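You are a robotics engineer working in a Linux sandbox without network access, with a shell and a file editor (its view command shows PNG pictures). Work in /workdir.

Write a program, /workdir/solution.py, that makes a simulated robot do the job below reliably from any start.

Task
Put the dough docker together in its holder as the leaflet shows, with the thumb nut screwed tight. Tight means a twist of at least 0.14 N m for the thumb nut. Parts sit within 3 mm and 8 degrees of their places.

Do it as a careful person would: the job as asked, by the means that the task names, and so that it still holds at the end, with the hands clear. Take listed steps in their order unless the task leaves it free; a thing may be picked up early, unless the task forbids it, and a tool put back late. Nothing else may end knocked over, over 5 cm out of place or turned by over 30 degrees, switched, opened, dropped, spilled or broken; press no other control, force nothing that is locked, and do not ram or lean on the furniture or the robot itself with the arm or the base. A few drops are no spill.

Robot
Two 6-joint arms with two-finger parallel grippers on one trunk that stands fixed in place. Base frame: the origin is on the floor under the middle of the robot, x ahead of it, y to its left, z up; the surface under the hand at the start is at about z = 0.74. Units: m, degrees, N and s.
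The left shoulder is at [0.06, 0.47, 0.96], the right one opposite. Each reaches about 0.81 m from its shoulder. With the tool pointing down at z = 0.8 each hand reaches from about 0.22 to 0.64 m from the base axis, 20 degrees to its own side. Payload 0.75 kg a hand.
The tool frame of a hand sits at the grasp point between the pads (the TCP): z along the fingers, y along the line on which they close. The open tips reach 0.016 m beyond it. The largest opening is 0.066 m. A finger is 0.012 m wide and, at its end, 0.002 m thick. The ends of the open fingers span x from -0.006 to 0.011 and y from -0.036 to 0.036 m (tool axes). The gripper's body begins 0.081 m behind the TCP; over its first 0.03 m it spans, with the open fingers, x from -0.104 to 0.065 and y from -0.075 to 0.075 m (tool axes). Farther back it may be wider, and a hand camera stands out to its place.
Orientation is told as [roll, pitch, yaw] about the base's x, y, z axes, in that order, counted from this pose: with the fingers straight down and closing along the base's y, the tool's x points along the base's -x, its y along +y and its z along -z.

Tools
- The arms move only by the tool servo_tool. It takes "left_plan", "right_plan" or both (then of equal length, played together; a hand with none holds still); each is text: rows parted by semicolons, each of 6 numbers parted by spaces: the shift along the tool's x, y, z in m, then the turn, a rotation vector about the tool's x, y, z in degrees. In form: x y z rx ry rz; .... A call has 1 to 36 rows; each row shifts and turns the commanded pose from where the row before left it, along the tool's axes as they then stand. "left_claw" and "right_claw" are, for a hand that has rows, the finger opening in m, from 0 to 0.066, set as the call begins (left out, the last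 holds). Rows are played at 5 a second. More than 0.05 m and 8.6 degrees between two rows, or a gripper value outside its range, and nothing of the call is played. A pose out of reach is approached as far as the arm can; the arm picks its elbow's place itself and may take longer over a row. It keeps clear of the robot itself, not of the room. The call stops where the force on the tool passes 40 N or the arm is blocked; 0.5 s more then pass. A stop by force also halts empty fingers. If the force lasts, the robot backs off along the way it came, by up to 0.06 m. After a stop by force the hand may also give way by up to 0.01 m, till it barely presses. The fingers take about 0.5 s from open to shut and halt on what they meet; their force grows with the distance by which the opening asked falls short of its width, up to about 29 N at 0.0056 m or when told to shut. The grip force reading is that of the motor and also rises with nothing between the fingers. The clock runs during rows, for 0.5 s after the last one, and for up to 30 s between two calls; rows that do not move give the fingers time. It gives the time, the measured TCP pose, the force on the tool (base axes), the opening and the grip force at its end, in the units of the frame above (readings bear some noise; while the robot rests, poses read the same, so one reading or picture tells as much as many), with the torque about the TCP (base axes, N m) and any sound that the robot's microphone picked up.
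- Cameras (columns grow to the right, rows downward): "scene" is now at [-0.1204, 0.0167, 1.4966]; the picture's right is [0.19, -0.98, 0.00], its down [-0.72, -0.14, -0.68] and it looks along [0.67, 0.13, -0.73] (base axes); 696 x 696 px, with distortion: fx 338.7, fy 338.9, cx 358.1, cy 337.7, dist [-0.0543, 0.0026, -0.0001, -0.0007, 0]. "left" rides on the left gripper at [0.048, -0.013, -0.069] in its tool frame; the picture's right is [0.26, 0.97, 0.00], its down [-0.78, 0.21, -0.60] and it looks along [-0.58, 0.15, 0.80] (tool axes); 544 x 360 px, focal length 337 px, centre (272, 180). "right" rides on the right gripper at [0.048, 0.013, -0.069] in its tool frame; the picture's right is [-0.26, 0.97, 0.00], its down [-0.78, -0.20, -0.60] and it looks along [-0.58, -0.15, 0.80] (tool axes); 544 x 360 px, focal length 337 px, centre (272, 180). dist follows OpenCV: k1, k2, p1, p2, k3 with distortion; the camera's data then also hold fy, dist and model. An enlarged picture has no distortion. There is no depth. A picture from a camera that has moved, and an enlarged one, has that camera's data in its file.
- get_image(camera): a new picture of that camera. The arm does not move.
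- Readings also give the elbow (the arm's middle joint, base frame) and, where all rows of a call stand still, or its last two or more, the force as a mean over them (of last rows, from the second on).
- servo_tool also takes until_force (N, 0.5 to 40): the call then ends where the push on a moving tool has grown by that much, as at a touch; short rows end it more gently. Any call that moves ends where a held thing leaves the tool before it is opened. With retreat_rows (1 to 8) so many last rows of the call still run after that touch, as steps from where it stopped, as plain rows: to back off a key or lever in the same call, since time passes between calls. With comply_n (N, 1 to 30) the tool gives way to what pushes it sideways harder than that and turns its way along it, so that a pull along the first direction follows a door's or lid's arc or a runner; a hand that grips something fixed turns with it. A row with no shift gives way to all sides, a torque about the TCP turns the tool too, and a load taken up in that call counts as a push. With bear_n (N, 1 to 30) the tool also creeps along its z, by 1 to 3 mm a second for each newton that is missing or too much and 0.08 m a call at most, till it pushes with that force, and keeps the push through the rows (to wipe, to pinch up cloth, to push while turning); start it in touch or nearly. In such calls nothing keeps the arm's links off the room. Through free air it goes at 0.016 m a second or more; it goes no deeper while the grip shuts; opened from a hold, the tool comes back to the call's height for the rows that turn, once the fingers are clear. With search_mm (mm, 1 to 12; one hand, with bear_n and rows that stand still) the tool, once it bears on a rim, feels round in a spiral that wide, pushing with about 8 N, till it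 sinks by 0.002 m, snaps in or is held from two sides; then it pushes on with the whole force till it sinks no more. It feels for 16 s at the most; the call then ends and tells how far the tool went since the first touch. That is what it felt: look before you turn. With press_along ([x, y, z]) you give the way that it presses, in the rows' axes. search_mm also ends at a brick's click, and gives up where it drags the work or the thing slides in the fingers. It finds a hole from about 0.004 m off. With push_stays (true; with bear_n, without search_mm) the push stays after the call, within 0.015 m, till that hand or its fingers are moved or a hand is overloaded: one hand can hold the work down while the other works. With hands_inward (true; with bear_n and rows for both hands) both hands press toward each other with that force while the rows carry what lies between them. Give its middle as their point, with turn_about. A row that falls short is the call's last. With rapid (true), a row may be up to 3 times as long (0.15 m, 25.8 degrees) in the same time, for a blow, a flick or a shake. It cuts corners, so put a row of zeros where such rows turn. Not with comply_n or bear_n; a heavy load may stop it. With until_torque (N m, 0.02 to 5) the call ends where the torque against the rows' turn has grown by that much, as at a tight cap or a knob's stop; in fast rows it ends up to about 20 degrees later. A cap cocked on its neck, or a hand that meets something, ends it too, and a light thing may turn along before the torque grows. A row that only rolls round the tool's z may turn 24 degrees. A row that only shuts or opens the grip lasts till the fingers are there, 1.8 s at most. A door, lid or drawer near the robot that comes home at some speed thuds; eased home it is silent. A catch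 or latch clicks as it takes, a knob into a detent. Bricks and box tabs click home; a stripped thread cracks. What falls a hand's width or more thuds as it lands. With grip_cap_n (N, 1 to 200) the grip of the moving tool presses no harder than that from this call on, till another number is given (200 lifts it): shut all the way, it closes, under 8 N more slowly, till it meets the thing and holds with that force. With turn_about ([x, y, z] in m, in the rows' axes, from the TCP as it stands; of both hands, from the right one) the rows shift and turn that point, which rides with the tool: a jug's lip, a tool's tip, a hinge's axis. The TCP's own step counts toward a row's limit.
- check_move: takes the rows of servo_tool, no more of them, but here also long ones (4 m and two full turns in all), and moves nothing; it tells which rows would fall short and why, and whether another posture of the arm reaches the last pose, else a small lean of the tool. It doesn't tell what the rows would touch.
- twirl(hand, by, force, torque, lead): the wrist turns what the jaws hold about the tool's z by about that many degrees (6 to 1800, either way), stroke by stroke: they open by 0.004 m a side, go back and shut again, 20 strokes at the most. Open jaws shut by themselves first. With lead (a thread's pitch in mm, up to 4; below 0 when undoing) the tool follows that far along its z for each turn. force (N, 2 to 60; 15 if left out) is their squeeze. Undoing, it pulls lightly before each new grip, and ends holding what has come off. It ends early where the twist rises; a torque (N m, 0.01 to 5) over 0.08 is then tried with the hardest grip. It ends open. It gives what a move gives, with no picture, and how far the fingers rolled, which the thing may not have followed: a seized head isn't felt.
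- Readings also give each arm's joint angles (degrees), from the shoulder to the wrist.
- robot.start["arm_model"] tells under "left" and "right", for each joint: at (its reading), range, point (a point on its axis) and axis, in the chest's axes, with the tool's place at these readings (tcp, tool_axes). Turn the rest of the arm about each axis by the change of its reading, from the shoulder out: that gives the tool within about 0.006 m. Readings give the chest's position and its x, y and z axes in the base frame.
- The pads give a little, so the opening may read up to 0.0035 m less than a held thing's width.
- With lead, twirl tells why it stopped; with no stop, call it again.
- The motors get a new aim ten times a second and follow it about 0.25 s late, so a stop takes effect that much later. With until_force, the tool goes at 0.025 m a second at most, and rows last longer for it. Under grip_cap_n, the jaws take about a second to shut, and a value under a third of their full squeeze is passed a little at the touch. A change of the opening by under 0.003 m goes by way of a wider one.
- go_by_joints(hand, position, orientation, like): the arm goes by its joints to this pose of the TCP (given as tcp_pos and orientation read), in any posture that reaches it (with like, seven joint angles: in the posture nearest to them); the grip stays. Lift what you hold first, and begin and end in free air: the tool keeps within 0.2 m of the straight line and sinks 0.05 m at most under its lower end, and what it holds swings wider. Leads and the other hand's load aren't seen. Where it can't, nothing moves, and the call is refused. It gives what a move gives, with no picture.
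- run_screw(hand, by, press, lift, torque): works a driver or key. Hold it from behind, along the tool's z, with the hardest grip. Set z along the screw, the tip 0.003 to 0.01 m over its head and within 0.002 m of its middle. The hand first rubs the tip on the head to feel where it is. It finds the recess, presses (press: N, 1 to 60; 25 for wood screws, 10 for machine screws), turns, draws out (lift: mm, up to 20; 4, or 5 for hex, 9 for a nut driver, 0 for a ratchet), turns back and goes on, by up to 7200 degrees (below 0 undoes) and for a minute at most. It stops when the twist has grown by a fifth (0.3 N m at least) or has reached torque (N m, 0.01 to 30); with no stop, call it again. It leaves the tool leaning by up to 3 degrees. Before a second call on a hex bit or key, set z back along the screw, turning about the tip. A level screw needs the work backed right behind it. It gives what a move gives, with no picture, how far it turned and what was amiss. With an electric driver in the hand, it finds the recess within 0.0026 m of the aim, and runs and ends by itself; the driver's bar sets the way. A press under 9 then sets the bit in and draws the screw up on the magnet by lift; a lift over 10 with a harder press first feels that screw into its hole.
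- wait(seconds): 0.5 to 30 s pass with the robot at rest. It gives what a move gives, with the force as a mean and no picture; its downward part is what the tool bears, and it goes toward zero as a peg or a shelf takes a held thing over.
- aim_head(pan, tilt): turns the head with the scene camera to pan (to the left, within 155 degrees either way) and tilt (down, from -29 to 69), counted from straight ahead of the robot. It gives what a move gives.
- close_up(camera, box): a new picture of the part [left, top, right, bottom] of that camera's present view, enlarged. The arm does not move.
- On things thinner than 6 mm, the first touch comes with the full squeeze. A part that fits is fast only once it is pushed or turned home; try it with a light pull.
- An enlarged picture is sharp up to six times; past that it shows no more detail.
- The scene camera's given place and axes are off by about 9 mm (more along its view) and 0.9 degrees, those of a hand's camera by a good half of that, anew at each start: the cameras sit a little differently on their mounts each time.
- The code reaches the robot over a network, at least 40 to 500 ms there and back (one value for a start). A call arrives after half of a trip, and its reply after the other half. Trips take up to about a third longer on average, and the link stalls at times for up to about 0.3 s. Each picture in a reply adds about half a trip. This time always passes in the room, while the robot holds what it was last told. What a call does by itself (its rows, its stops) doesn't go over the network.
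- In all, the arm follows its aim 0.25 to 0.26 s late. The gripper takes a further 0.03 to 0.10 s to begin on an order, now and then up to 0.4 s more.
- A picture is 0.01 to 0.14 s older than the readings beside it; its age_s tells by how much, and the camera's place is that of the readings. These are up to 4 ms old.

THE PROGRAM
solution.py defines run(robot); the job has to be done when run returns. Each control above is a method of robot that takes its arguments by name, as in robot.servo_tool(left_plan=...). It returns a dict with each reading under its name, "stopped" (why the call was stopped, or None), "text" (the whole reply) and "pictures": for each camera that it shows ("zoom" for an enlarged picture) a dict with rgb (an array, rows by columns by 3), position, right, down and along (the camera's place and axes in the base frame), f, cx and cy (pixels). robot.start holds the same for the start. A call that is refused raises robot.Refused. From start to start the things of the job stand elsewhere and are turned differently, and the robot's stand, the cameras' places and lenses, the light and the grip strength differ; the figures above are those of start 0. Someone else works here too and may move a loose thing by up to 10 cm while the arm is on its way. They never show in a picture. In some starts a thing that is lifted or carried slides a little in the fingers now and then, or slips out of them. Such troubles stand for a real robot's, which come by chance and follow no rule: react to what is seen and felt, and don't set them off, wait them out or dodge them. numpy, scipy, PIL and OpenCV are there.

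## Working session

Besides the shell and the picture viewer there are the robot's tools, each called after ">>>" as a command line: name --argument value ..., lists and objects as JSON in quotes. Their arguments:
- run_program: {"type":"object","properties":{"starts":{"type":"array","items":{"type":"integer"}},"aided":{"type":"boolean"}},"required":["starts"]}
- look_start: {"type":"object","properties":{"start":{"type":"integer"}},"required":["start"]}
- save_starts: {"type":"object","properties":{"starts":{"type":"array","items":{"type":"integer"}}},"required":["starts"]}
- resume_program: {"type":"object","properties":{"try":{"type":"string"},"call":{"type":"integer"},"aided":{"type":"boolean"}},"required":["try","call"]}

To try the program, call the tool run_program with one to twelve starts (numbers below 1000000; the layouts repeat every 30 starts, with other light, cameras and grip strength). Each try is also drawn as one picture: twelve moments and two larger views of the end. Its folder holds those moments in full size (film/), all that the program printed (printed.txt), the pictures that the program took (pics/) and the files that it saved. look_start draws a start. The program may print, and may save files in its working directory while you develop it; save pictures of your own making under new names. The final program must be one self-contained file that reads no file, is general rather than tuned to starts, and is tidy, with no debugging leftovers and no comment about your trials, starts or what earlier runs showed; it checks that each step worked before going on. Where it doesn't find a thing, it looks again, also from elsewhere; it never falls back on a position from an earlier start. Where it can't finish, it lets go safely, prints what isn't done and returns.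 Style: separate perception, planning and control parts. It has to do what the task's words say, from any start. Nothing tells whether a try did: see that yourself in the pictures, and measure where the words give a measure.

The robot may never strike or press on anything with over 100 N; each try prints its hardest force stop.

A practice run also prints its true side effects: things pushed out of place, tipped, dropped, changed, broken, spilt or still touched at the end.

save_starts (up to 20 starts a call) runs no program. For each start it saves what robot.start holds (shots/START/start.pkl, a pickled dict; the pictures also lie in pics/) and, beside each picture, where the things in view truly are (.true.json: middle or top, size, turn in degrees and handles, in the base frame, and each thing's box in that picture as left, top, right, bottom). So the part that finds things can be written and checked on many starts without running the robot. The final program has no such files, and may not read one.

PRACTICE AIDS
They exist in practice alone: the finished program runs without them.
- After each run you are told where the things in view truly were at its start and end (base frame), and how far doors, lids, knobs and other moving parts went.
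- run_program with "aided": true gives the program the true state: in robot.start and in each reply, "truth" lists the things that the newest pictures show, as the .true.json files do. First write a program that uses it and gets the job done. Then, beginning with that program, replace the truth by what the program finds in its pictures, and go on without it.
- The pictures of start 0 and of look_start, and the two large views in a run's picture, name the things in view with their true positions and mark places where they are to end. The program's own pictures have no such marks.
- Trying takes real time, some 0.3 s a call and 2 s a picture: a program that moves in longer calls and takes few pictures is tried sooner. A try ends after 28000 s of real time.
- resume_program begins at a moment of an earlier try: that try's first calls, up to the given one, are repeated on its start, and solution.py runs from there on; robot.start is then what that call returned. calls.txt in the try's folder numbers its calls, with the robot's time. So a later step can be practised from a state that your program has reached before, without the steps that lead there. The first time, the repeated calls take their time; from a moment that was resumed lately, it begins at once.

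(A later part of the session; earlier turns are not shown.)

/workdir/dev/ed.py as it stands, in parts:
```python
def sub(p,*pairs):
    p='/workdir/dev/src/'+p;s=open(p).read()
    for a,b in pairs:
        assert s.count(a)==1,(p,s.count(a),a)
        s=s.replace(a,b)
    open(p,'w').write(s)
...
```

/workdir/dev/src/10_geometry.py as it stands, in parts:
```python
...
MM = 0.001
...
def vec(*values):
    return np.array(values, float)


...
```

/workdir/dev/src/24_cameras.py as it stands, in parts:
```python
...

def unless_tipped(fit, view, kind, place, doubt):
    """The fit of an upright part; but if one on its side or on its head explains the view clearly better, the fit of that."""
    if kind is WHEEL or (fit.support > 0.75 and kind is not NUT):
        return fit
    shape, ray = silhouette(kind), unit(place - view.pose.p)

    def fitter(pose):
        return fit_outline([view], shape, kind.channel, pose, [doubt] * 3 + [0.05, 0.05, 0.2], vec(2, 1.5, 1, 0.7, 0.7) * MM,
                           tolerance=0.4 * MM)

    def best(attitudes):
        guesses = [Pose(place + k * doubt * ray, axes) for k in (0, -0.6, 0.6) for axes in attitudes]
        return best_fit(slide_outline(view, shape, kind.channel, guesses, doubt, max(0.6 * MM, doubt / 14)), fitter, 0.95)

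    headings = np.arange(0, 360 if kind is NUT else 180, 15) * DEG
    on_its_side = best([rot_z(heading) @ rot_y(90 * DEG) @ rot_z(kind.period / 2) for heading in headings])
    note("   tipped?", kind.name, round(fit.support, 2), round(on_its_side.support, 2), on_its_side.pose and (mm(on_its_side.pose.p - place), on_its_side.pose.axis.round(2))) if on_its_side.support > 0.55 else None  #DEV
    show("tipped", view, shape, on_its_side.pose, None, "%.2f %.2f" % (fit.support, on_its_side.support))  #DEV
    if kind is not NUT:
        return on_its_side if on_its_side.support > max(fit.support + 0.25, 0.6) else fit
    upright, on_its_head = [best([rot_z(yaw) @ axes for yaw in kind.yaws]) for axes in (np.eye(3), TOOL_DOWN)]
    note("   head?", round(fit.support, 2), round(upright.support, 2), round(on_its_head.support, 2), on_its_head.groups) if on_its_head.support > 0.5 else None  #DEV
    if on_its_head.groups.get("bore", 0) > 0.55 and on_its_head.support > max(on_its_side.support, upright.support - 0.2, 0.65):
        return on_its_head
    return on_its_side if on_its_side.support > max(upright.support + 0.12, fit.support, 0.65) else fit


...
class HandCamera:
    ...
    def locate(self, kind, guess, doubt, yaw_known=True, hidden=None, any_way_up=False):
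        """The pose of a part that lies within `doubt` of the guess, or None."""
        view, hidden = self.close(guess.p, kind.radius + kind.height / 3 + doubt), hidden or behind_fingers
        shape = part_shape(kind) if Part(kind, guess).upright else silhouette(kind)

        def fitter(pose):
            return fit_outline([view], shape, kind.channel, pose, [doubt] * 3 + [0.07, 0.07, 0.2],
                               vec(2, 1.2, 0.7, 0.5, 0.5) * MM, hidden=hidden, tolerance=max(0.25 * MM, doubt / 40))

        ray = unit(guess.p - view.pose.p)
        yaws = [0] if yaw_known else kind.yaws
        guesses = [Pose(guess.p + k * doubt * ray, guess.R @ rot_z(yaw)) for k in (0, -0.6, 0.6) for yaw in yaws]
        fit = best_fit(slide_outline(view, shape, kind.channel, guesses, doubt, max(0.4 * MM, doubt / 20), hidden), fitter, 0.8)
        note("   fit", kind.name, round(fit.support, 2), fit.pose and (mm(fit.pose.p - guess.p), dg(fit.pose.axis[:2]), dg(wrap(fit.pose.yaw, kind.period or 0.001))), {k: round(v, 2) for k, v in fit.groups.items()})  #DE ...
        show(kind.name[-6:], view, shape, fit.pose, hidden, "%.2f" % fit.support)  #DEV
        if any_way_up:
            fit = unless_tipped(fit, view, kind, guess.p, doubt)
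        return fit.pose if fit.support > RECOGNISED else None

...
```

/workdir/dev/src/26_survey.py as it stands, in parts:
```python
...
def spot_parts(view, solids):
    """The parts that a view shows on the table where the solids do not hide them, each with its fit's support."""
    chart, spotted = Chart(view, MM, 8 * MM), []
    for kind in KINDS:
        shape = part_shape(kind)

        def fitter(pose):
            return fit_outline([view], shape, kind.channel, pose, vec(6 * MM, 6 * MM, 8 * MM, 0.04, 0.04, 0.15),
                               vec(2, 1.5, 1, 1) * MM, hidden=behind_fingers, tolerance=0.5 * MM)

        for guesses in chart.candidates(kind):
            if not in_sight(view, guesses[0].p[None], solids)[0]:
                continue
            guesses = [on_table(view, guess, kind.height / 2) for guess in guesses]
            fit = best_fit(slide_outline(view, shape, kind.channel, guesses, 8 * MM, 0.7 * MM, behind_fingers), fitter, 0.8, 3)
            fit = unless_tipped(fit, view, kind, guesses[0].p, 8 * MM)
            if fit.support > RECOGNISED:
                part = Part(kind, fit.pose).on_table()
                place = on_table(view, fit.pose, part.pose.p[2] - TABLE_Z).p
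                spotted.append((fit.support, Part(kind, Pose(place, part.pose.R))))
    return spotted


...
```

```bash
cd /workdir; cat dev/t54.py; cat dev/x50.py; cat dev/src/42_strategy.py
```

```text
exec(open('/workdir/dev/load.py').read())
def mk(d):
    v=mkview(d);v.distortion=d['dist'];return v
K={k.name:k for k in KINDS};notes=[]
def note(*a): notes.append(a)
class Cam(HandCamera):
    def __init__(s,v): s.v=v
    def close(s,*a): return s.v
def att(t): return t and ('side' if 45<t.get('tilt',0)<135 else 'head' if t.get('tilt',0)>135 and 'nut' in t['name'] else 'up')
def mine(p): return p and ('up' if p.upright else 'side' if p.on_its_side else 'head')
from collections import Counter
C=Counter()
def near(e,kind,p):
    t=min([t for t in e['truth'] if t['name']==kind.name],key=lambda t:norm(vec(*t['centre'])-p),default=None)
    return t if t and norm(vec(*t['centre'])-p)<.05 else None
for f in sorted(sum([glob.glob('/workdir/dev/sets/tip_*%s.rec'%a) for a in sys.argv[1:]],[])):
    for e in pickle.load(open(f,'rb')):
        notes.clear()
        if e['t']=='close':
            kind=K[e['kind']];pose=Cam(mk(e['view'])).locate(kind,Pose(e['guess'][0]),e['doubt'],False,any_way_up=True)
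            a,b=mine(pose and Part(kind,pose)),att(near(e,kind,e['guess'][0]));C['close',kind.name[-4:],b,a]+=1
            if (a!=b and b) or kind is NUT: print(f[-11:-4],e['n'],kind.name,'true',b,'mine',a,[(n[0].strip(),*[x for x in n[1:] if isinstance(x,float)],*[round(x.get('bore',-1),2) for x in n[1:] if isinstance(x,dict)]) for n in notes[1:]])
        else:
            v=mk(e['view'])
            for s,p in spot_parts(v,[Solid(Pose(a,b),c,d) for a,b,c,d in e['solids']]):
                a,b=mine(p),att(near(e,p.kind,p.pose.p));C['spot',p.kind.name[-4:],b,a]+=1
                if a!='up' and a!=b: print(f[-11:-4],e['n'],'SPOT',p.kind.name,'true',b,'mine',a,round(s,2),mm(p.pose.p))
for k in sorted(C,key=str): print(k,C[k])


def tip_over(job, kind, rng):
    world, strategy = job.world, job.strategy
    options = [(g, p) for p in world.parts if p.kind is kind for pl in strategy.planners.values() for g in pl.grasps(p, world.solids(p), [35 * DEG, 40 * DEG])]
    if not options:
        return note("XX cannot tip", kind.name)
    grasp, part = min(options, key=lambda o: o[0].cost - 6 * o[0].tilt)
    hand = job.hand(grasp.hand)
    hand.take(part, grasp)
    spots = strategy.free_spots(part, 14 * MM)
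    spheres = hand_spheres(grasp_opening(kind) + 4 * MM)
    for spot in rng.permutation(spots)[:200]:
        headings = rng.permutation(Planner.HEADINGS)
        axes = tool_axes(headings, np.full(72, -45 * DEG))
        at = Pose(vec(*spot[:2], TABLE_Z + kind.radius + 2 * MM) - axes @ hand.load.pose.p, axes)
        cost = np.maximum(hand.planner.pose_costs(at, spheres, world.solids(), True), hand.planner.pose_costs(at.shifted(0.06 * UP), spheres, world.solids(), spare=0.006))
        if cost.min() < 3:
            i = np.flatnonzero(cost < 3)[0]
            at = Pose(at.p[i], at.R[i])
            break
    else:
        raise Trouble("XX no spot")
    hand.travel(at.shifted(0.06 * UP))
    for height in np.arange(6, -13, -2.5) * MM:
        hand.go(at.shifted(height * UP), 0.04, rest=1)
        if hand.arm.push > TOUCHING - 2 and hand.arm.pose.p[2] > at.p[2] + height + MM:
            break
    hand.go(hand.arm.pose.shifted(MM * UP), 0.03, rest=1)
    hand.let_slip(); hand.let_go()
    hand.go(at.shifted(0.06 * UP), 0.05)
    note("XX tipped", kind.name, mm(spot), dg(headings[i]))


def tipped_truth():
    note("XX truth", [(t["name"], t["centre"], t["yaw"], t["tilt"]) for t in _T["truth"] if 20 < t["tilt"] < 160 or (t["name"] == "thumb nut" and t["tilt"] > 20)])


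def run(robot):
    job = Job(robot)
    rng = np.random.default_rng(int(abs(robot.start["left_tcp_pos"][0]) * 1e4))
    job.prepare(); job.surveyor.survey()
    for kind in (NUT, SPACER, BUSH):
        try:
            job.empty_hands()
            tip_over(job, kind, rng)
        except job.setbacks as trouble:
            note("XX TROUBLE", trouble)
    wrong = True
    for _ in range(12):
        try:
            job.empty_hands()
            if not job.world.complete:
                job.surveyor.survey()
                tipped_truth()
            tipped = [part for part in job.world.parts if not part.upright]
            note("XX world", [(p.kind.name, mm(p.pose.p), p.pose.axis.round(2)) for p in tipped])
            if not tipped:
                break
            part = tipped[0]
            if part.kind is NUT and wrong and part.on_its_side and rng.uniform() < 0.6:
                real = part.pose
                part.pose = Pose(real.p, rot_z(np.pi) @ real.R)
                move = job.strategy.toppling(part)
                part.pose = real
                note("XX wrong way")
            else:
                move = job.strategy.toppling(part)
            wrong = wrong and part.kind is not NUT
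            note("XX topple", part.kind.name, move and (move.hand, round(move.cost, 1), mm(move.lead), mm(move.shift), move.axes[2].round(2)))
            if move is None:
                job.world.parts.append(job.world.parts.pop(job.world.parts.index(part)))
                continue
            job.hand(move.hand).drag(part, move)
            tipped_truth()
        except job.setbacks as trouble:
            note("XX TROUBLE", trouble)
            tipped_truth()
    job.withdraw()


# ---- Choosing what to do next ----------------------------------------------------------

@dataclass
class Transfer:
    """Take a part from the table to the axle."""
    part: Part
    grasp: Grasp
    station: Station
    cost: float


@dataclass
class Relay:
    """Take a part to a handier spot on the table."""
    part: Part
    grasp: Grasp
    spot: np.ndarray
    placing: Grasp
    cost: float


class Strategy:
    """Chooses the part, the hand and the way. Parts that lie awkwardly are moved while the axle is still bare."""

    DETOUR = 2.5

    def __init__(self, world, planners):
        self.world, self.planners = world, planners
        self._stations = {}

    def stations(self, planner, kind):
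        """The usable station at each tilt. All wheels are to end with their pins in line."""
        headings = self.world.holder.yaw + (np.arange(12) + 0.5) * kind.period if kind is WHEEL else planner.HEADINGS
        key = (planner.hand, len(planner.failures), kind, *np.round(self.world.tip, 3))
        if key not in self._stations:
            tilts = planner.SCREWING_TILTS if kind is NUT else planner.THREADING_TILTS
            stations = [planner.station(kind, tilt, self.world.tip, headings) for tilt in tilts]
            self._stations[key] = {station.tilt: station for station in stations if np.isfinite(station.cost)}
        return self._stations[key]

    def transfers(self, part, solids):
        found = []
        for planner in self.planners.values():
            stations = self.stations(planner, part.kind)
            for grasp in planner.grasps(part, solids, list(stations)) if stations else ():
                found.append(Transfer(part, grasp, stations[grasp.tilt], grasp.cost + stations[grasp.tilt].cost))
        return found

    def transfer_cost(self, part, solids):
        """By how much the best transfer of a part is worse than that of one that lies ideally."""
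        ideal = min(s.cost for planner in self.planners.values() for s in self.stations(planner, part.kind).values())
        return min([transfer.cost for transfer in self.transfers(part, solids)] + [np.inf]) - ideal

    def lifts(self, part, solids):
        """All ways to take the part up, the best first."""
        grasps = [g for planner in self.planners.values() for g in planner.grasps(part, solids, planner.TILTS)]
        return sorted(grasps, key=lambda grasp: grasp.cost + (grasp.tilt / (50 * DEG)) ** 2)

    def free_spots(self, part, room):
        """Places on the table with so much room around the part, the nearest first."""
        world = self.world
        x, y = np.meshgrid(np.arange(0.25, world.leaflet.p[0], 0.02), world.holder.p[1] + np.arange(-0.34, 0.3, 0.02))
        spots = np.c_[x.ravel(), y.ravel(), np.full(x.size, TABLE_Z + part.kind.height / 2)]
        gaps = np.min([solid.distance(spots) for solid in world.solids(part)], 0)
        spots = spots[gaps > part.kind.radius + room]
        return spots[np.argsort(np.linalg.norm(spots - part.pose.p, axis=1))]

    def handy(self, kind, spots):
        """Which spots lie well within the reach of a hand that also gets to the axle."""
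        costs = [planner.reach_costs(kind, spots, [tilt]) + station.cost
                 for planner in self.planners.values() for tilt, station in self.stations(planner, kind).items()]
        return np.min(costs, 0) < np.min(costs) + 0.8

    def relay_with(self, part, grasp):
        """Where to put down a part that is held with that grasp, or None."""
        planner, world = self.planners[grasp.hand], self.world
        spots = self.free_spots(part, 30 * MM)
        strain = planner.reach_costs(part.kind, spots, [grasp.tilt])
        spots = spots[self.handy(part.kind, spots) & (strain < strain.min() + 1.5)]
        relays = []
        for spot in spots[::len(spots) // 12 + 1]:
            placed = Part(part.kind, Pose(spot))
            for placing in planner.grasps(placed, world.solids(part), [grasp.tilt]):
                onward = self.transfer_cost(placed, world.solids(part, len(STACK)))
                relays.append(Relay(part, grasp, spot, placing, grasp.cost + placing.cost / 2 + onward))
            if relays and relays[-1].cost < grasp.cost + 0.7:
                break
        return cheapest(relays)

    def relay(self, part):
        lifts = self.lifts(part, self.world.solids(part))
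        return next(filter(None, (self.relay_with(part, grasp) for grasp in lifts[:4])), None)

    def drag(self, part):
        """A way to draw the part along the table to where it can be taken up, or None."""
        world, kind = self.world, part.kind
        solids = world.solids(part)

        @cache
        def touches(planner, *lead):
            return [touch for side in (1, -1) for touch in planner.touches(part, vec(*lead), side, solids)]

        drags = []
        for direction in radial(np.arange(24) * 15 * DEG):
            way = part.pose.p + np.arange(0, 0.24, 0.01)[:, None] * direction
            gaps = np.min([solid.distance(way + 3 * MM * UP) for solid in solids], 0) - kind.radius
            blocked = np.flatnonzero(gaps < np.minimum(gaps[0] + (np.arange(len(way)) - 1) * MM, 4 * MM))
            for spot in way[4:min([len(way), *blocked]):3]:
                drag = cheapest(planner.drag(part, touches(planner, *touch_lead(kind, direction)), spot - part.pose.p, solids)
                                for planner in self.planners.values())
                if drag is None:
                    break
                lifts = self.lifts(Part(kind, Pose(spot)), solids)
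                if lifts:
                    drags.append(replace(drag, cost=drag.cost + lifts[0].cost + 8 * norm(drag.shift)))
                    if lifts[0].cost < 1:
                        break
        return cheapest(drags)

    def toppling(self, part):
        """A push that tips a ring from its rim, or the nut from its head on its side and from there on its foot; or None."""
        solids, axis, pushes = self.world.solids(part), part.pose.axis, []
        directions = radial(np.arange(6) * 60 * DEG) if not part.on_its_side else [-axis] if part.kind is NUT else [-axis, axis]
        for direction, planner in itertools.product(directions, self.planners.values()):
            lead, shift = toppling_push(part, direction)
            landing = part.pose.p + (part.kind.radius + part.kind.height / 2) * direction
            cramped = min(solid.distance(vec(*landing[:2], TABLE_Z + 5 * MM)) for solid in solids) < part.kind.radius
            push = planner.drag(part, [touch for side in (1, -1) for touch in planner.touches(part, lead, side, solids)], shift, solids)
            pushes.append(push and replace(push, cost=push.cost + 5 * cramped))
        return cheapest(pushes)

    def tidying(self, part):
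        """A relay, a drag or a push that makes the part easier to bring to the axle, or None."""
        if not part.upright:
            return self.toppling(part)
        direct = self.transfer_cost(part, self.world.solids(part, len(STACK)))
        if direct < self.DETOUR + 1:
            return None
        relay = self.relay(part)
        bound = min(direct, relay.cost + self.DETOUR) if relay else direct
        drag = self.drag(part) if bound > 3 * self.DETOUR else None
        if drag and drag.cost + self.DETOUR < bound:
            return drag
        return relay if bound < direct else None

    def next_transfer(self, hand):
        """The best transfer of the kind of part that comes next; the hand that is at work is preferred."""
        parts = [part for part in self.world.parts if part.kind is ASSEMBLY[self.world.count] and part.upright]
        transfers = [transfer for part in parts for transfer in self.transfers(part, self.world.solids(part))]
        return min(transfers, key=lambda transfer: transfer.cost - 0.5 * (transfer.grasp.hand == hand), default=None)


def cheapest(plans):
    return min((plan for plan in plans if plan and np.isfinite(plan.cost)), key=lambda plan: plan.cost, default=None)
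```

```bash
cd /workdir; cat > /tmp/e1.py <<'EOF'
exec(open('/workdir/dev/ed.py').read())
sub('24_cameras.py',
 ('def unless_tipped(fit, view, kind, place, doubt):\n    """The fit of an upright part; but if one on its side or on its head explains the view clearly better, the fit of that."""',
  'def unless_tipped(fit, view, kind, place, doubt, least, hidden=None):\n    """The fit of an upright part; but if one on its side or on its head explains the view clearly better, the fit of that."""'),
 ('vec(2, 1.5, 1, 0.7, 0.7) * MM,\n                           tolerance=0.4 * MM)\n\n    def best',
  'vec(2, 1.5, 1, 0.7, 0.7) * MM,\n                           hidden=hidden, tolerance=0.4 * MM)\n\n    def best'),
 ('max(0.6 * MM, doubt / 14)), fitter, 0.95)', 'max(0.6 * MM, doubt / 14), hidden), fitter, 0.95)'),
 ('max(fit.support + 0.25, 0.6)', 'max(fit.support + 0.25, least)'),
 ('upright.support - 0.2, 0.65)', 'upright.support - 0.2, least)'),
 ('fit.support, 0.65) else fit', 'fit.support, least) else fit'),
 ('fit = unless_tipped(fit, view, kind, guess.p, doubt)', 'fit = unless_tipped(fit, view, kind, guess.p, doubt, 0.65, hidden)'))
sub('26_survey.py', ('guesses[0].p, 8 * MM)', 'guesses[0].p, 8 * MM, 0.78)'))
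EOF
python3 /tmp/e1.py; ls dev/sets | grep tip; (time python3 dev/t54.py start5 start8 start64 > /tmp/o1.txt 2>&1 &) ; time python3 dev/t54.py start11 start0 start93 > /tmp/o2.txt 2>&1; sleep 20; cat /tmp/o1.txt /tmp/o2.txt | cut -c1-200
```

```text
tip_042_start64.rec
tip_042_start75.rec
tip_042_start93.rec
tip_042_start97.rec
tip_043_start0.rec
tip_043_start11.rec
tip_043_start5.rec
tip_043_start8.rec
start64 458 thumb nut true up mine up [('tipped?', 0.84, 0.66), ('head?', 0.84, 0.92, 0.62, 0.0)]
_start5 34 SPOT thumb nut true None mine side 0.81 [346.4 742.1 755. ]
_start5 36 thumb nut true up mine up [('tipped?', 0.86, 0.58), ('head?', 0.86, 1.0, 0.69, 0.06)]
_start5 104 thumb nut true side mine side [('tipped?', 0.57, 0.89)]
_start5 112 thumb nut true head mine head [('head?', 0.9, 0.89, 0.75, 0.56)]
_start8 36 thumb nut true up mine up [('head?', 1.0, 1.0, 0.67, 0.0)]
_start8 106 wheel spacer true up mine None []
_start8 107 SPOT thumb nut true head mine side 0.78 [388.8 101.4 755. ]
('close', ' nut', 'head', 'head') 1
('close', ' nut', 'side', 'side') 1
('close', ' nut', 'up', 'up') 3
('close', 'acer', 'up', 'up') 8
('close', 'acer', 'up', None) 1
('close', 'acer', None, None) 1
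('close', 'bush', 'side', 'side') 2
('close', 'bush', 'up', 'up') 8
('spot', ' nut', 'head', 'head') 5
('spot', ' nut', 'head', 'side') 1
('spot', ' nut', 'side', 'side') 2
('spot', ' nut', 'up', 'up') 5
('spot', ' nut', None, 'side') 1
('spot', ' nut', None, 'up') 5
('spot', 'acer', 'up', 'up') 59
('spot', 'bush', 'side', 'side') 3
('spot', 'bush', 'up', 'up') 23
('spot', 'bush', None, 'up') 1
('spot', 'heel', 'up', 'up') 60
start93 427 thumb nut true up mine up [('tipped?', 0.83, 0.56), ('head?', 0.83, 0.83, 0.67, 0.15)]
_start0 29 thumb nut true up mine up [('head?', 0.94, 0.95, 0.64, 0.0)]
start11 42 thumb nut true up mine up [('head?', 1.0, 1.0, 0.67, 0.0)]
start11 120 end bush true side mine None [('tipped?', 0.3, 0.64)]
start11 124 thumb nut true side mine side [('tipped?', 0.4, 0.92)]
start11 132 thumb nut true head mine head [('tipped?', 0.96, 0.58), ('head?', 0.96, 0.98, 0.99, 1.0)]
('close', ' nut', 'head', 'head') 1
('close', ' nut', 'side', 'side') 1
('close', ' nut', 'up', 'up') 3
('close', 'acer', 'side', 'side') 2
('close', 'acer', 'up', 'up') 10
('close', 'bush', 'side', 'side') 2
('close', 'bush', 'side', None) 1
('close', 'bush', 'up', 'up') 6
('spot', ' nut', 'side', 'side') 2
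('spot', ' nut', 'side', 'up') 3
('spot', ' nut', 'up', 'up') 11
('spot', ' nut', None, 'up') 3
('spot', 'acer', 'side', 'side') 3
('spot', 'acer', 'up', 'up') 72
('spot', 'acer', None, 'up') 1
('spot', 'bush', 'side', 'side') 6
('spot', 'bush', 'up', 'up') 17
('spot', 'heel', 'up', 'up') 91
('spot', 'heel', None, 'up') 2
real	1m9.715s
user	1m8.380s
sys	0m0.565s

real	1m31.480s
user	1m30.383s
sys	0m0.727s
```

```bash
cd /workdir; sed -i 's/unless_tipped(fit, view, kind, guess.p, doubt, 0.65, hidden)/unless_tipped(fit, view, kind, guess.p, doubt, 0.6, hidden)/' dev/src/24_cameras.py; cat dev/mock.py
```

```text
"""mock.py LAYOUTS [-v]: kinematic mock of the robot, perfect perception; finds logic errors, planning failures, tight clearances."""
import sys,glob,pickle,json,time
args=[a for a in sys.argv[1:] if not a.startswith('-')]; VERB='-v' in sys.argv
exec(''.join(open(f).read() for f in sorted(glob.glob('/workdir/dev/src/*.py'))))
np.set_printoptions(precision=4, suppress=True, linewidth=200); cv2.setNumThreads(1)
def mm(v): return np.round(np.asarray(v) / MM, 1)
def dg(v): return np.round(np.asarray(v) / DEG, 1)
def show(*a,**k): pass
def note(*a):
    if VERB or str(a[0]).startswith(('TROUBLE','STOP','!!')): print('[%4d %6.1f]'%(M.n,M.t),*a,flush=True)
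LEAF={0:(215,-13,-4),1:(210,49,1),2:(222,-15,0),3:(200,-52,1),4:(218,-43,1),5:(193,15,3),6:(215,11,0),7:(212,-5,5),8:(190,52,0),9:(207,-148,8),17:(215,-60,0)}
class Mock:
    class Refused(Exception): pass
    def __init__(s,k):
        s.start=S=pickle.load(open(f'/workdir/shots/{k}/start.pkl','rb'))
        T=json.load(open(f'/workdir/shots/{k}/pics/000_scene.true.json'))['things'];F=[t for t in T if t['name']=='docker frame'][0]['centre']
        H=Pose(vec(F[0],F[1]+.096,.74),rot_z(-90*DEG));l=LEAF.get(k,(205,0,0))
        s.W=World(H,Pose(H.p+vec(l[0],l[1],0)*MM,rot_z(l[2]*DEG)),[Part(kd,Pose(vec(*t['centre']),rot_z(t['yaw']*DEG))) for t in T for kd in KINDS if kd.name==t['name']])
        for kd in KINDS:
            while s.W.missing(kd)>0:
                p=Part(kd,Pose(H.p+vec(*np.random.uniform((-.15,-.25),(.1,.25)),kd.height/2)))
                if min(x.distance(p.pose.p.copy()) for x in s.W.solids())>kd.radius+.03: s.W.parts.append(p)
        s.r=dict(S);s.n=0;s.t=0;s.pics=0;s.K={h:Kinematics(S['arm_model'][h],vec(*S['chest position'])) for h in HANDS}
        s.cmd={h:s.pose(h) for h in HANDS};s.q={h:s.K[h].inverse(s.cmd[h]) for h in HANDS};s.held={h:None for h in HANDS};s.stack=[];s.drag=None;s.worst=1;s.turns=0
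    def pose(s,h): return Pose(vec(*s.r[h+'_tcp_pos']),Rotation.from_euler('xyz',s.r[h+'_orientation'],degrees=True).as_matrix()@TOOL_DOWN)
    def move(s,h):
        c=s.K[h].inverse(s.cmd[h]);old=s.pose(h)
        reach=norm((s.cmd[h].p-s.K[h].shoulder)[:2])
        f=vec(.17,-.2,.25,.2,.15,.2)*DEG;b=vec(-.17,-.3-4.45*reach,-.55,-.2,-.45,-.2)*DEG
        s.q[h]=np.clip(s.q[h],c-f,c-b);p=s.K[h].forward(s.q[h])
        if c[2]<3*DEG or c[1]>83*DEG or abs(c[5])>175*DEG or abs(c[3])>170*DEG: note('!! limit',h,dg(c))
        s.r[h+'_force']=[0,0,0]
        if s.held[h]:
            pen=TABLE_Z+s.held[h][0].kind.height/2-(p@s.held[h][1]).p[2]
            if pen>0: p=p.shifted(pen*UP);s.r[h+'_force']=[0,0,pen*1700]
        s.r[h+'_tcp_pos']=p.p.tolist();s.r[h+'_orientation']=Rotation.from_matrix(p.R@TOOL_DOWN).as_euler('xyz',degrees=True).tolist()
        if s.held[h]:
            part=s.held[h][0];part.pose=p@s.held[h][1]
            if part.kind is NUT and norm((part.pose.p-s.W.tip)[:2])<.003 and part.foot[2]<s.W.tip[2]:
                s.turns-=wrap((p@old.inverse()).yaw)/2/np.pi;part.pose=Pose(s.W.tip+(8.5-1.25*min(s.turns,6))*MM*UP,part.pose.R)
        sp=hand_spheres(s.r[h+'_width']);pts=p.out(sp[:,:3])
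        for part in s.W.parts:
            if s.held[h] and part is s.held[h][0]: continue
            for side in (1,-1):
              for e in (1,-1):
                c=FINGER_END+side*(FULL_OPENING/2+MM)*EY+e*4.9*MM*EX
                if norm((old.out(c)-part.pose.p)[:2])<(17 if part.kind is NUT else 3)*MM and old.out(c)[2]<part.pose.p[2]+part.kind.height/2-2*MM and s.r[h+'_width']>.06: part.pose=part.pose.shifted((p.out(c)-old.out(c))*vec(1,1,0))
        room=min((x.distance(pts)-sp[:,3]).min() for x in s.W.fixtures(max(len(s.stack)-1,0)))
        if room<0: note('!! hand in fixture',h,mm(room),mm(p.p))
        s.worst=min(s.worst,room)
    def reply(s):
        s.n+=1;s.t+=.3;return dict(s.r,time=s.t,stopped=None,text='',pictures={})
    def go_by_joints(s,hand,position,orientation,like=None):
        s.cmd[hand]=Pose(vec(*position),Rotation.from_euler('xyz',orientation,degrees=True).as_matrix()@TOOL_DOWN);s.move(hand);s.t+=1;return s.reply()
    def wait(s,seconds): s.t+=seconds;return s.reply()
    def servo_tool(s,**k):
        for h in HANDS:
            if h+'_plan' not in k: continue
            if h+'_claw' in k:
                w=k[h+'_claw'];p=s.pose(h)
                if w<.01:
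                    for part in s.W.parts+s.stack:
                        if norm(p.into(part.pose.p)-vec(.002,0,.011))<.012 and not s.held[h]: s.held[h]=(part,p.inverse()@part.pose)
                    w=s.held[h][0].kind.grip_width-.001 if s.held[h] else 0
                elif s.held[h]:
                    part=s.held[h][0];s.held[h]=None
                    if norm((part.pose.p-s.W.tip)[:2])<.002:
                        if part in s.W.parts: s.W.parts.remove(part);s.stack.append(part)
                        if part.kind is not NUT: part.pose=Pose(s.W.holder.p+(stack_height(len(s.stack))-part.kind.height/2)*UP,part.pose.R)
                    else:
                        note('put',mm(part.foot));part.pose=Pose(vec(*part.pose.p[:2],TABLE_Z+part.kind.height/2),rot_z(part.pose.yaw))
                s.r[h+'_width']=w
            rows=k[h+'_plan'].split(';');assert len(rows)<=36
            for row in rows:
                x=np.array(row.split(),float);assert norm(x[:3])<=.05 and norm(x[3:])<=8.6,x
                s.cmd[h]=s.cmd[h]@Pose(x[:3],turn(x[3:]*DEG));s.move(h);s.t+=.2
                s.r[h+'_torque']=[0,0,.35*(s.turns>6 and bool(s.held[h]))]
            s.t+=.5
        return s.reply()
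def _locate(self,kind,guess,doubt,yaw_known=True,hidden=None):
    M.pics+=1;M.t+=.4
    c=[p for p in M.W.parts+M.stack if p.kind is kind and norm(p.pose.p-guess.p)<doubt*1.3]
    if not c: return None
    p=min(c,key=lambda p:norm(p.pose.p-guess.p)).pose
    o=self.outlook(self.arm.pose);px=o.project(p.p)
    if not o.shows(px,kind.radius*o.scale(p.p)*.5): note('!! out of view',kind.name,px)
    return p
def _tip(self,guess,doubt,bare):
    M.pics+=1;M.t+=.4;o=self.outlook(self.arm.pose);px=o.project(M.W.tip)
    if not o.shows(px,20): note('!! tip out of view',px)
    return Pose(M.W.tip)
def _survey(self):
    first=self.world.holder is None
    self.work(None);w=self.world;w.holder,w.leaflet=M.W.holder,M.W.leaflet;self.work(None)
    if first: self.axle_by_hand();self.work(None)
    w.parts=[Part(p.kind,p.pose.shifted(np.random.normal(size=3)*vec(3,3,0)*MM)) for p in M.W.parts];M.t+=25;M.pics+=15
HandCamera.locate,HandCamera.locate_tip,HandCamera.calibrate,Surveyor.survey=_locate,_tip,lambda s:True,_survey
Surveyor.holder_yaw=lambda s,h:s.world.holder.yaw
if __name__=='__main__':
  for k in map(int,args):
    np.random.seed(k);M=Mock(k);t0=time.time()
    try: run(M)
    except Trouble as e: print('FAILED',e)
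    print(k,'stack',len(M.stack),'turns',round(M.turns,1),'calls',M.n,'pics',M.pics,'sim',round(M.t),'cpu',round(time.time()-t0),'least room',mm(M.worst),flush=True)
```

```bash
cd /workdir; sed -n 1,130p dev/src/40_planning.py
```

```text
# ======================================================================================
# Planning: clearance, grasps and paths
# ======================================================================================

def hand_spheres(opening):
    """Spheres that cover the hand, in the tool's frame: rows of x, y, z and radius. The fingers come first."""
    spheres = []
    for side, depth in itertools.product((1, -1), (1.3, 5, 10, 16, 24, 33, 44, 56, 69, 82)):
        radius = (2 + 0.33 * min(depth, 60)) / 2
        rear, front = max(-3.1 - 0.353 * depth, -25), min(6.8 + 0.353 * depth, 33)
        for x in np.linspace(rear + 0.7 * radius, front - 0.7 * radius, 4):
            spheres.append((x, side * (opening / 2 / MM + 0.095 * depth + radius), 16 - depth, radius))
    spheres += [(x, y, z, 6) for x in (-25, 1, 27) for y in np.linspace(-70, 70, 12) for z in (-80, -99)]
    spheres += [(56, -11, -84, 17), (56, 11, -84, 17), (40, 0, -108, 22), (-50, 0, -112, 25), (-90, 0, -120, 37),
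                (0, 0, -125, 45), (0, 0, -165, 42), (0, 0, -200, 45)]
    return np.array(spheres) * MM


FINGER_SPHERES = 80


def load_spheres(load):
    rim = radial(np.arange(12) * 30 * DEG) * (load.kind.radius - load.kind.height / 2)
    return np.c_[load.pose.out(rim), np.full(12, load.kind.height / 2)]


def tool_axes(heading, tilt):
    """The fingers close level; a positive tilt leans the hand so that its camera comes over what it holds."""
    return rot_z(heading) @ rot_y(tilt) @ TOOL_DOWN


def grasp_pose(kind, middle, axes):
    """The tool's pose that puts the pads on an upright part, as low as the fingertips may go.

    A leaning pad takes a ring above its lower corner, and a wheel by the hub with that corner between two pins.
    """
    sine, cosine = axes[..., 2, 0], -axes[..., 2, 2]
    aside = {WHEEL: -4.9, NUT: 0}.get(kind, -2.4) * MM * np.clip(sine / 0.2, -1, 1)
    if kind is WHEEL:
        tips = kind.height / 2 + (2.7 - 4.4 * np.minimum(np.abs(sine), 0.57)) * MM
    else:
        tips = (3.5 if kind is NUT else 1.5) * MM + 5 * MM * np.abs(sine) + aside * sine
    on_pad = FINGER_END + aside[..., None] * EX - ((kind.height / 2 - tips) / cosine)[..., None] * UP
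    return Pose(middle - (axes @ on_pad[..., None])[..., 0], axes)


def touch_lead(kind, direction):
    """Where a fingertip goes, from a part's middle, to move it that way: into its bore, or else behind it."""
    return 2 * MM * UP - (kind.radius + 9 * MM) * direction if kind is NUT else (kind.height / 2 - 2 * MM) * UP


def toppling_push(part, direction):
    """Where a fingertip starts, from a tipped part's middle, and how it goes on to topple it that way.

    It meets the part above its middle; the nut is so squat that the finger has to rise with it.
    """
    kind = part.kind
    back, top = (kind.height / 2, kind.radius) if part.on_its_side else (kind.radius, kind.height / 2)
    slope = 0.6 if kind is NUT else 0.1
    return 0.5 * top * UP - back * direction - 7 * MM * (direction + slope * UP), (17 * MM + back) * (direction + slope * UP)


def grasp_opening(kind):
    return kind.grip_width + (9 if kind is WHEEL else 13) * MM


@dataclass
class Grasp:
    """How to take a part or put it down: the hand comes from `back` beyond a point just above it."""
    hand: str
    heading: float
    tilt: float
    back: np.ndarray
    cost: float


@dataclass
class Station:
    """How the hand stands at the axle; with the nut it turns clockwise from there by `stroke`."""
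    heading: float
    tilt: float
    stroke: float
    cost: float


@dataclass
class Drag:
    """How to move a part: one corner of an open finger starts `lead` from its middle and goes on by `shift`."""
    hand: str
    heading: float
    axes: np.ndarray
    corner: np.ndarray
    lead: np.ndarray
    back: np.ndarray
    cost: float
    shift: np.ndarray = None

    def pose(self, part):
        return Pose(part.pose.p + self.lead - self.axes @ self.corner, self.axes)


class Planner:
    """Plans for one arm among the solids that it is given."""

    LOW = vec(-110, -60, 18, -150, 17, -168) * DEG
    HIGH = vec(110, 80.6, 158, 150, 122, 168) * DEG
    HEADINGS = np.arange(72) * 5 * DEG
    TILTS = np.arange(-45, 41, 5) * DEG
    THREADING_TILTS = np.arange(10, 41, 5) * DEG
    SCREWING_TILTS = np.arange(-40, 21, 5) * DEG

    def __init__(self, hand, kinematics, camera_mount):
        self.hand, self.kinematics, self.camera_mount = hand, kinematics, camera_mount
        foot = kinematics.shoulder * LEVEL
        self.body = [DECK, Solid.post(foot, 0.112, 0.92), Solid.post(foot, 0.075, 1.03)]
        self.random = np.random.default_rng(0)
        self.failures = []

    def strain(self, q):
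        """How awkward a posture is: infinite beyond the limits, high near a stretched elbow or a straight wrist."""
        allowed = ((q > self.LOW) & (q < self.HIGH)).all(-1)
        room = np.minimum(q - self.LOW, self.HIGH - q) / (vec(10, 7, 30, 40, 20, 16) * DEG)
        return np.where(allowed, (np.maximum(1 - room, 0) ** 2).sum(-1) * 2, np.inf)

    def clearance(self, q, spheres, solids, tips_down=False):
        """The least room around the hand and forearm, less what the hand's true place may be off."""
        elbow, wrist, tool = self.kinematics.links(q)
        forearm = wrist[:, None] + vec(0.2, 0.4, 0.6, 0.8)[:, None] * (elbow - wrist)[:, None]
```

```bash
cd /workdir; sed -i 's/def _locate(self,kind,guess,doubt,yaw_known=True,hidden=None):/def _locate(self,kind,guess,doubt,yaw_known=True,hidden=None,any_way_up=False):/' dev/mock.py; (python3 dev/mock.py 0 7 > /tmp/m1.txt 2>&1 &); python3 dev/mock.py 15 12 > /tmp/m2.txt 2>&1; sleep 8; cat /tmp/m1.txt /tmp/m2.txt | cut -c1-200; cat dev/harness.py | head -80
```

```text
Done: the docker is put together and its thumb nut is tight.
0 stack 14 turns 6.0 calls 460 pics 130 sim 1071 cpu 13 least room 4.6
Done: the docker is put together and its thumb nut is tight.
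7 stack 14 turns 6.0 calls 525 pics 133 sim 1240 cpu 11 least room 4.6
Done: the docker is put together and its thumb nut is tight.
15 stack 14 turns 6.0 calls 606 pics 152 sim 1387 cpu 16 least room 4.6
Done: the docker is put together and its thumb nut is tight.
12 stack 14 turns 6.0 calls 549 pics 137 sim 1284 cpu 13 least room 2.4


# ---- DEV HARNESS ----
import pickle, glob, os, time as _time
np.set_printoptions(precision=4, suppress=True, linewidth=200)
cv2.setNumThreads(1)
_T = {"n": 0, "t": 0.0, "out": None, "truth": [], "arms": {}, "cmd": {}}
def note(*a):
    f = _T["out"] or open("trace.txt", "a")
    print(f"[{_T['n']:4d} {_T['t']:6.1f}]", *a, file=f, flush=True)
def mm(v): return np.round(np.asarray(v) / MM, 1)
def dg(v): return np.round(np.asarray(v) / DEG, 1)
def show(*a, **k): pass
_arm_init = Arm.__init__
def _registered(self, link, hand):
    _arm_init(self, link, hand); _T["arms"][hand] = self
Arm.__init__ = _registered
def _records(run_dir):
    f = open(run_dir + "/replies.pkl", "rb")
    while True:
        try: yield pickle.load(f)
        except EOFError: return
def _decoded(r):
    return {**r, "pictures": {c: {**p, "rgb": cv2.imdecode(p["rgb"], 1)} for c, p in r["pictures"].items()}}
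def _track(name, k, r):
    """Follow the recorded command, so that changed code resumes with the true one."""
    def pose(p, o): return Pose(vec(*p), Rotation.from_euler("xyz", o, degrees=True).as_matrix() @ TOOL_DOWN)
    for h, arm in _T["arms"].items():
        if name == "go_by_joints" and k["hand"] == h: _T["cmd"][h] = pose(k["position"], k["orientation"])
        elif name == "servo_tool" and h + "_plan" in k and h in _T["cmd"]:
            for row in k[h + "_plan"].split(";"):
                x = np.array(row.split(), float); _T["cmd"][h] = _T["cmd"][h] @ Pose(x[:3].round(4), turn(x[3:].round(2) * DEG))
            if r["stopped"] or "out of reach" in r["text"]: _T["cmd"][h] = pose(r[h + "_tcp_pos"], r[h + "_orientation"])
        else: continue
        arm.command, arm.aim = arm.kinematics.inverse(_T["cmd"][h]), _T["cmd"][h]
class Recorder:
    def __init__(s, robot):
        s.robot, s.start, s.Refused = robot, robot.start, robot.Refused
        s.f = open("replies.pkl", "wb"); s.upto = 0
        if RESUME:
            s.old = _records(sorted(glob.glob("/workdir/runs/%s*" % RESUME[0]))[0]); s.upto = RESUME[1]
            s.start = _decoded(next(s.old)[2]); s.old_names = [e[0] for e in _records(sorted(glob.glob("/workdir/runs/%s*" % RESUME[0]))[0])][1:]
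        s.keep("start", {}, s.start)
    def keep(s, name, args, r):
        e = dict(r); e["pictures"] = {c: {**p, "rgb": cv2.imencode(".png", np.asarray(p["rgb"]))[1]} for c, p in r.get("pictures", {}).items()}
        pickle.dump((name, args, e), s.f); s.f.flush()
        if r.get("truth"): _T["truth"] = r["truth"]
    def __getattr__(s, name):
        def call(**k):
            _T["n"] += 1
            if _T["n"] <= s.upto:
                e = next(s.old); assert e[0] == name, ("DIVERGED", _T["n"], e[0], name)
                if isinstance(e[2], str):
                    pickle.dump(e, s.f); raise s.Refused(e[2])
                r, k = _decoded(e[2]), e[1]; _track(name, k, r)
            else:
                try: r = getattr(s.robot, name)(**k)
                except s.Refused as x:
                    pickle.dump((name, k, "refused: %s" % x), s.f); note("REFUSED", name, x); raise
            _T["t"] = r.get("time", _T["t"]); s.keep(name, k, r)
            for l in r["text"].split("\n"):
                if l.startswith("heard"): note(l)
            if name == "close_up" and r.get("truth") and "nut" in _T.get("watch", "nut"):
                for t in r["truth"]:
                    if t["name"] == "thumb nut" and t["centre"][2] > 0.85: note("      true nut", t["centre"], t["yaw"], t["tilt"], {k: v for k, v in t.items() if k not in ("name", "centre", "yaw", "tilt", "size", "box", "foot_top_z")})
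            return r
        return call
_run = run
def run(robot):
    _run(Recorder(robot))

Job.MOST_TROUBLES = 5
```

```bash
cd /workdir; cat dev/src/10_geometry.py | grep -v '#DEV$'
```

```text
"""Assemble the dough docker on its upright axle and screw the thumb nut tight."""
import itertools
from contextlib import suppress
from dataclasses import dataclass, field, replace
from functools import cache, cached_property

import cv2
import numpy as np
from scipy.ndimage import gaussian_filter1d, maximum_filter
from scipy.spatial.transform import Rotation

# ======================================================================================
# Geometry: poses, the arms' kinematics and the shapes of the things (metres, radians)
# ======================================================================================

MM = 0.001
DEG = np.pi / 180
EX, EY, UP = np.eye(3)
LEVEL = EX + EY
TOOL_DOWN = np.diag([-1.0, 1.0, -1.0])
HANDS = ("left", "right")
TABLE_Z = 0.74


def vec(*values):
    return np.array(values, float)


def unit(v):
    return v / (np.linalg.norm(v, axis=-1, keepdims=True) + 1e-12)


def norm(v):
    return float(np.linalg.norm(v))


def turn(rotvec):
    return cv2.Rodrigues(np.asarray(rotvec, float))[0]


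def rotvec(matrix):
    return Rotation.from_matrix(matrix).as_rotvec()


def rot_axis(angle, i, j):
    matrix = np.zeros(np.shape(angle) + (3, 3)) + np.eye(3)
    matrix[..., i, i] = matrix[..., j, j] = np.cos(angle)
    matrix[..., j, i] = np.sin(angle)
    matrix[..., i, j] = -np.sin(angle)
    return matrix


def rot_z(angle):
    return rot_axis(angle, 0, 1)


def rot_y(angle):
    return rot_axis(angle, 2, 0)


def turn_between(a, b):
    """The smallest rotation that takes the unit vector a to b."""
    axis = np.cross(a, b)
    return turn(unit(axis) * np.arctan2(norm(axis), a @ b))


def angle_between(a, b):
    return float(np.arccos(np.clip(unit(a) @ unit(b), -1, 1)))


def wrap(angle, period=2 * np.pi):
    return (angle + period / 2) % period - period / 2


def radial(angles):
    return np.stack([np.cos(angles), np.sin(angles), np.zeros_like(angles)], -1)


@dataclass(frozen=True)
class Pose:
    """A place and axes; kinematics and planning also use arrays of them."""
    p: np.ndarray
    R: np.ndarray = field(default_factory=lambda: np.eye(3))

    def __matmul__(self, other):
        return Pose(self.p + self.R @ other.p, self.R @ other.R)

    def inverse(self):
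        return Pose(-self.R.T @ self.p, self.R.T)

    def out(self, points):
        """Points given in this frame, in the parent frame."""
        return points @ self.R.T + self.p

    def into(self, points):
        """Points given in the parent frame, in this frame."""
        return (points - self.p) @ self.R

    def shifted(self, shift):
        return Pose(self.p + shift, self.R)

    def turned(self, rotation, pivot):
        return Pose(pivot + rotation @ (self.p - pivot), rotation @ self.R)

    def toward(self, other, share):
        return Pose(self.p + share * (other.p - self.p), self.R @ turn(share * rotvec(self.R.T @ other.R)))

    @property
    def axis(self):
        return self.R[..., 2]

    @property
    def yaw(self):
        return float(np.arctan2(self.R[1, 0], self.R[0, 0]))


ORIGIN = Pose(np.zeros(3))


class Kinematics:
    """Waist, shoulder, elbow and a three-joint wrist; all angles are zero with the arm straight up."""

    def __init__(self, model, chest):
        points = np.array(model["point"]) + chest
        self.shoulder = points[1]
        self.upper = norm(points[3] - points[1])
        self.fore = norm(points[5] - points[3])
        self.hand = norm(model["tcp"] + chest - points[5])

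    def links(self, q):
        """The elbow, the wrist and the tool's pose."""
        plane = rot_z(q[..., 0])
        elbow = self.shoulder + self.upper * (plane @ rot_y(q[..., 1]))[..., 2]
        fore = plane @ rot_y(q[..., 1] + q[..., 2])
        wrist = elbow + self.fore * fore[..., 2]
        tool = fore @ rot_z(q[..., 3]) @ rot_y(q[..., 4]) @ rot_z(q[..., 5])
        return elbow, wrist, Pose(wrist + self.hand * tool[..., 2], tool)

    def forward(self, q):
        return self.links(q)[2]

    def inverse(self, pose):
        """Joint angles for a tool pose; the elbow comes out straight where it is out of reach."""
        w = pose.p - self.hand * pose.axis - self.shoulder
        cosine = ((w * w).sum(-1) - self.upper ** 2 - self.fore ** 2) / (2 * self.upper * self.fore)
        elbow = np.arccos(np.clip(cosine, -1, 1))
        waist = np.arctan2(w[..., 1], w[..., 0])
        shoulder = np.arctan2(np.hypot(w[..., 0], w[..., 1]), w[..., 2]) - np.arctan2(
            self.fore * np.sin(elbow), self.upper + self.fore * np.cos(elbow))
        m = (rot_z(waist) @ rot_y(shoulder + elbow)).swapaxes(-1, -2) @ pose.R
        return np.stack([waist, shoulder, elbow, np.arctan2(m[..., 1, 2], m[..., 0, 2]),
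                         np.arccos(np.clip(m[..., 2, 2], -1, 1)), np.arctan2(m[..., 2, 1], -m[..., 2, 0])], -1)


@dataclass(frozen=True)
class Solid:
    """A box, or a cylinder about its z, given by half its sizes."""
    pose: Pose
    half: np.ndarray
    round: bool = False

    @staticmethod
    def box(frame, low, high):
        return Solid(frame @ Pose((vec(*low) + high) / 2 * MM), (vec(*high) - low) / 2 * MM)

    @staticmethod
    def post(foot, radius, height):
        return Solid(Pose(foot + height / 2 * UP), vec(radius, radius, height / 2), True)

    def distance(self, points):
        gap = np.abs(self.pose.into(points))
        if self.round:
            gap[..., 0] = gap[..., 1] = np.hypot(gap[..., 0], gap[..., 1])
        gap = (gap - self.half)[..., 1 if self.round else 0:]
        return np.sqrt((np.maximum(gap, 0) ** 2).sum(-1)) + np.minimum(gap.max(-1), 0)

    def corners(self):
        plan = radial(np.arange(12) * 30 * DEG) if self.round else vec((1, 1, 0), (1, -1, 0), (-1, 1, 0), (-1, -1, 0))
        return self.pose.out(np.vstack([plan + UP, plan - UP]) * self.half)

    @cached_property
    def bounds(self):
        return self.corners().min(0).astype(np.float32), self.corners().max(0).astype(np.float32)


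@dataclass(frozen=True)
class Kind:
    """A kind of loose part. Its frame lies in its middle, with z along the bore."""
    name: str
    radius: float
    height: float
    grip_width: float
    channel: str
    period: float = 0.0

    @property
    def yaws(self):
        """Turns that between them cover the ways in which it may look."""
        return np.unique(np.arange(6) / 6 * self.period)


BUSH = Kind("end bush", 14 * MM, 11 * MM, 28 * MM, "red")
SPACER = Kind("wheel spacer", 10.5 * MM, 9.75 * MM, 21 * MM, "blue")
WHEEL = Kind("pin wheel", 28 * MM, 12 * MM, 34 * MM, "grey", 30 * DEG)
NUT = Kind("thumb nut", 15 * MM, 20 * MM, 29 * MM, "grey", 45 * DEG)
KINDS = (BUSH, SPACER, WHEEL, NUT)
STACK = (BUSH, WHEEL) + (SPACER, WHEEL) * 5 + (BUSH,)
ASSEMBLY = STACK + (NUT,)

BORE_RADIUS = 4.5 * MM
HUB_RADIUS = 17 * MM
AXLE_RADIUS = 4 * MM
AXLE_TOP = 193 * MM
COLLAR_TOP = 37.5 * MM
FINGER_END = vec(1.85, 0, 16) * MM
FULL_OPENING = 66 * MM
AXLE_FACE_RADIUS = 2.9 * MM
AXLE_CONE = 2 * MM
THREAD_PITCH = 1.25 * MM
THREAD_END = 9 * MM
NUT_FLUTE = 1.75 * MM
NUT_DOME = 4.3 * MM
CHAMFER = 1 * MM
LEAFLET_WIDTH, LEAFLET_HEIGHT, LEAFLET_LEAN = 0.42, 0.297, 31 * DEG


def stack_height(count):
    """How far above the table the stack ends with so many parts on it."""
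    return COLLAR_TOP + sum(kind.height for kind in ASSEMBLY[:count])


def top_drop(count):
    """How far under the axle's tip the middle of the last of so many parts lies."""
    return AXLE_TOP - stack_height(count) + ASSEMBLY[count - 1].height / 2


def holder_solids(holder, count):
    """The holder with the frame in it and so many parts on the axle. Its x points along the handle."""
    solids = [Solid.box(holder, (-35, -35, 0), (196, 35, 11)), Solid.box(holder, (-15, -20, 0), (66, 20, 28)),
              Solid.box(holder, (155, -22, 0), (176, 22, 117)), Solid.box(holder, (48, -4, 0), (56, 4, 115)),
              Solid.box(holder, (48, -4, 107), (86, 4, 115)), Solid.post(holder.p, 8 * MM, COLLAR_TOP),
              Solid(holder @ Pose(vec(142, 0, 111) * MM, rot_y(90 * DEG)), vec(13, 13, 59) * MM, True),
              Solid.post(holder.p, AXLE_RADIUS, AXLE_TOP)]
    if count:
        radius = max(kind.radius for kind in ASSEMBLY[:count])
        solids.append(Solid.post(holder.p + COLLAR_TOP * UP, radius, stack_height(count) - COLLAR_TOP))
    return solids


def leaflet_solid(foot):
    """The leaflet leans back from its foot, whose x points away from the robot."""
    return Solid.box(foot @ Pose(np.zeros(3), rot_y(LEAFLET_LEAN)), (-5, -215, 0), (150, 215, 305))


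DECK = Solid.box(ORIGIN, (-400, -800, 0), (190, 800, 840))


@dataclass(eq=False)
class Part:
    kind: Kind
    pose: Pose

    @property
    def foot(self):
        return self.pose.p - self.kind.height / 2 * self.pose.axis

    @property
    def solid(self):
        return Solid(self.pose, vec(self.kind.radius, self.kind.radius, self.kind.height / 2), True)

    @property
    def upright(self):
        return self.pose.axis[2] > 0.7

    @property
    def on_its_side(self):
        return abs(self.pose.axis[2]) <= 0.7

    def lies_like(self, other):
        """Whether both have their bores the same way; a ring's two faces are alike."""
        cosine = self.pose.axis @ other.pose.axis
        return (cosine if self.kind is NUT else abs(cosine)) > 0.9

    def on_table(self):
        """The part as it rests on the table: upright, on its side or on its head."""
        axis = unit(self.pose.axis * (LEVEL if self.on_its_side else UP))
        height = self.kind.radius if self.on_its_side else self.kind.height / 2
        return Part(self.kind, Pose(vec(*self.pose.p[:2], TABLE_Z + height), turn_between(self.pose.axis, axis) @ self.pose.R))


@dataclass
class World:
    """What is known of the table: the holder, the leaflet, the loose parts and how many parts are on the axle.

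    `confirmed` is how many of these have been seen there.
    """
    holder: Pose = None
    leaflet: Pose = None
    parts: list = field(default_factory=list)
    count: int = 0
    confirmed: int = 0

    @property
    def tip(self):
        return self.holder.p + AXLE_TOP * UP

    def missing(self, kind):
        """How many loose parts of that kind are still to be found."""
        return ASSEMBLY[self.count:].count(kind) - sum(part.kind is kind for part in self.parts)

    @property
    def complete(self):
        return all(self.missing(kind) <= 0 for kind in KINDS)

    def is_new(self, part, doubt):
        return all(norm(part.pose.p - known.pose.p) > max(part.kind.radius + known.kind.radius, doubt * (known.kind is part.kind))
                   for known in self.parts)

    def enter(self, parts, doubt=0.0):
        """Add those of the parts that are still missing and, though their places are in doubt, new."""
        for part in parts:
            if self.missing(part.kind) > 0 and self.is_new(part, doubt):
                self.parts.append(part)

    def fixtures(self, count=None):
        return holder_solids(self.holder, self.count if count is None else count) + [leaflet_solid(self.leaflet)]

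    def solids(self, without=None, count=None):
        """All that a hand has to keep clear of. Other people's things may stand to both sides of the parts."""
        if self.holder is None:
            return [Solid.box(ORIGIN, (190, -1000, 0), (1000, 1000, 950))]
        solids = self.fixtures(count) + [part.solid for part in self.parts if part is not without]
        for side in (1, -1):
            edge = max([0.28] + [side * (part.pose.p - self.holder.p)[1] for part in self.parts]) / MM + 50
            for near, gap, height in ((-400, 0, 42), (120, 150, 275)):
                low, high = sorted((side * (edge + gap), side * 1500))
                solids.append(Solid.box(Pose(self.holder.p), (near, low, 0), (600, high, height)))
        return solids
```

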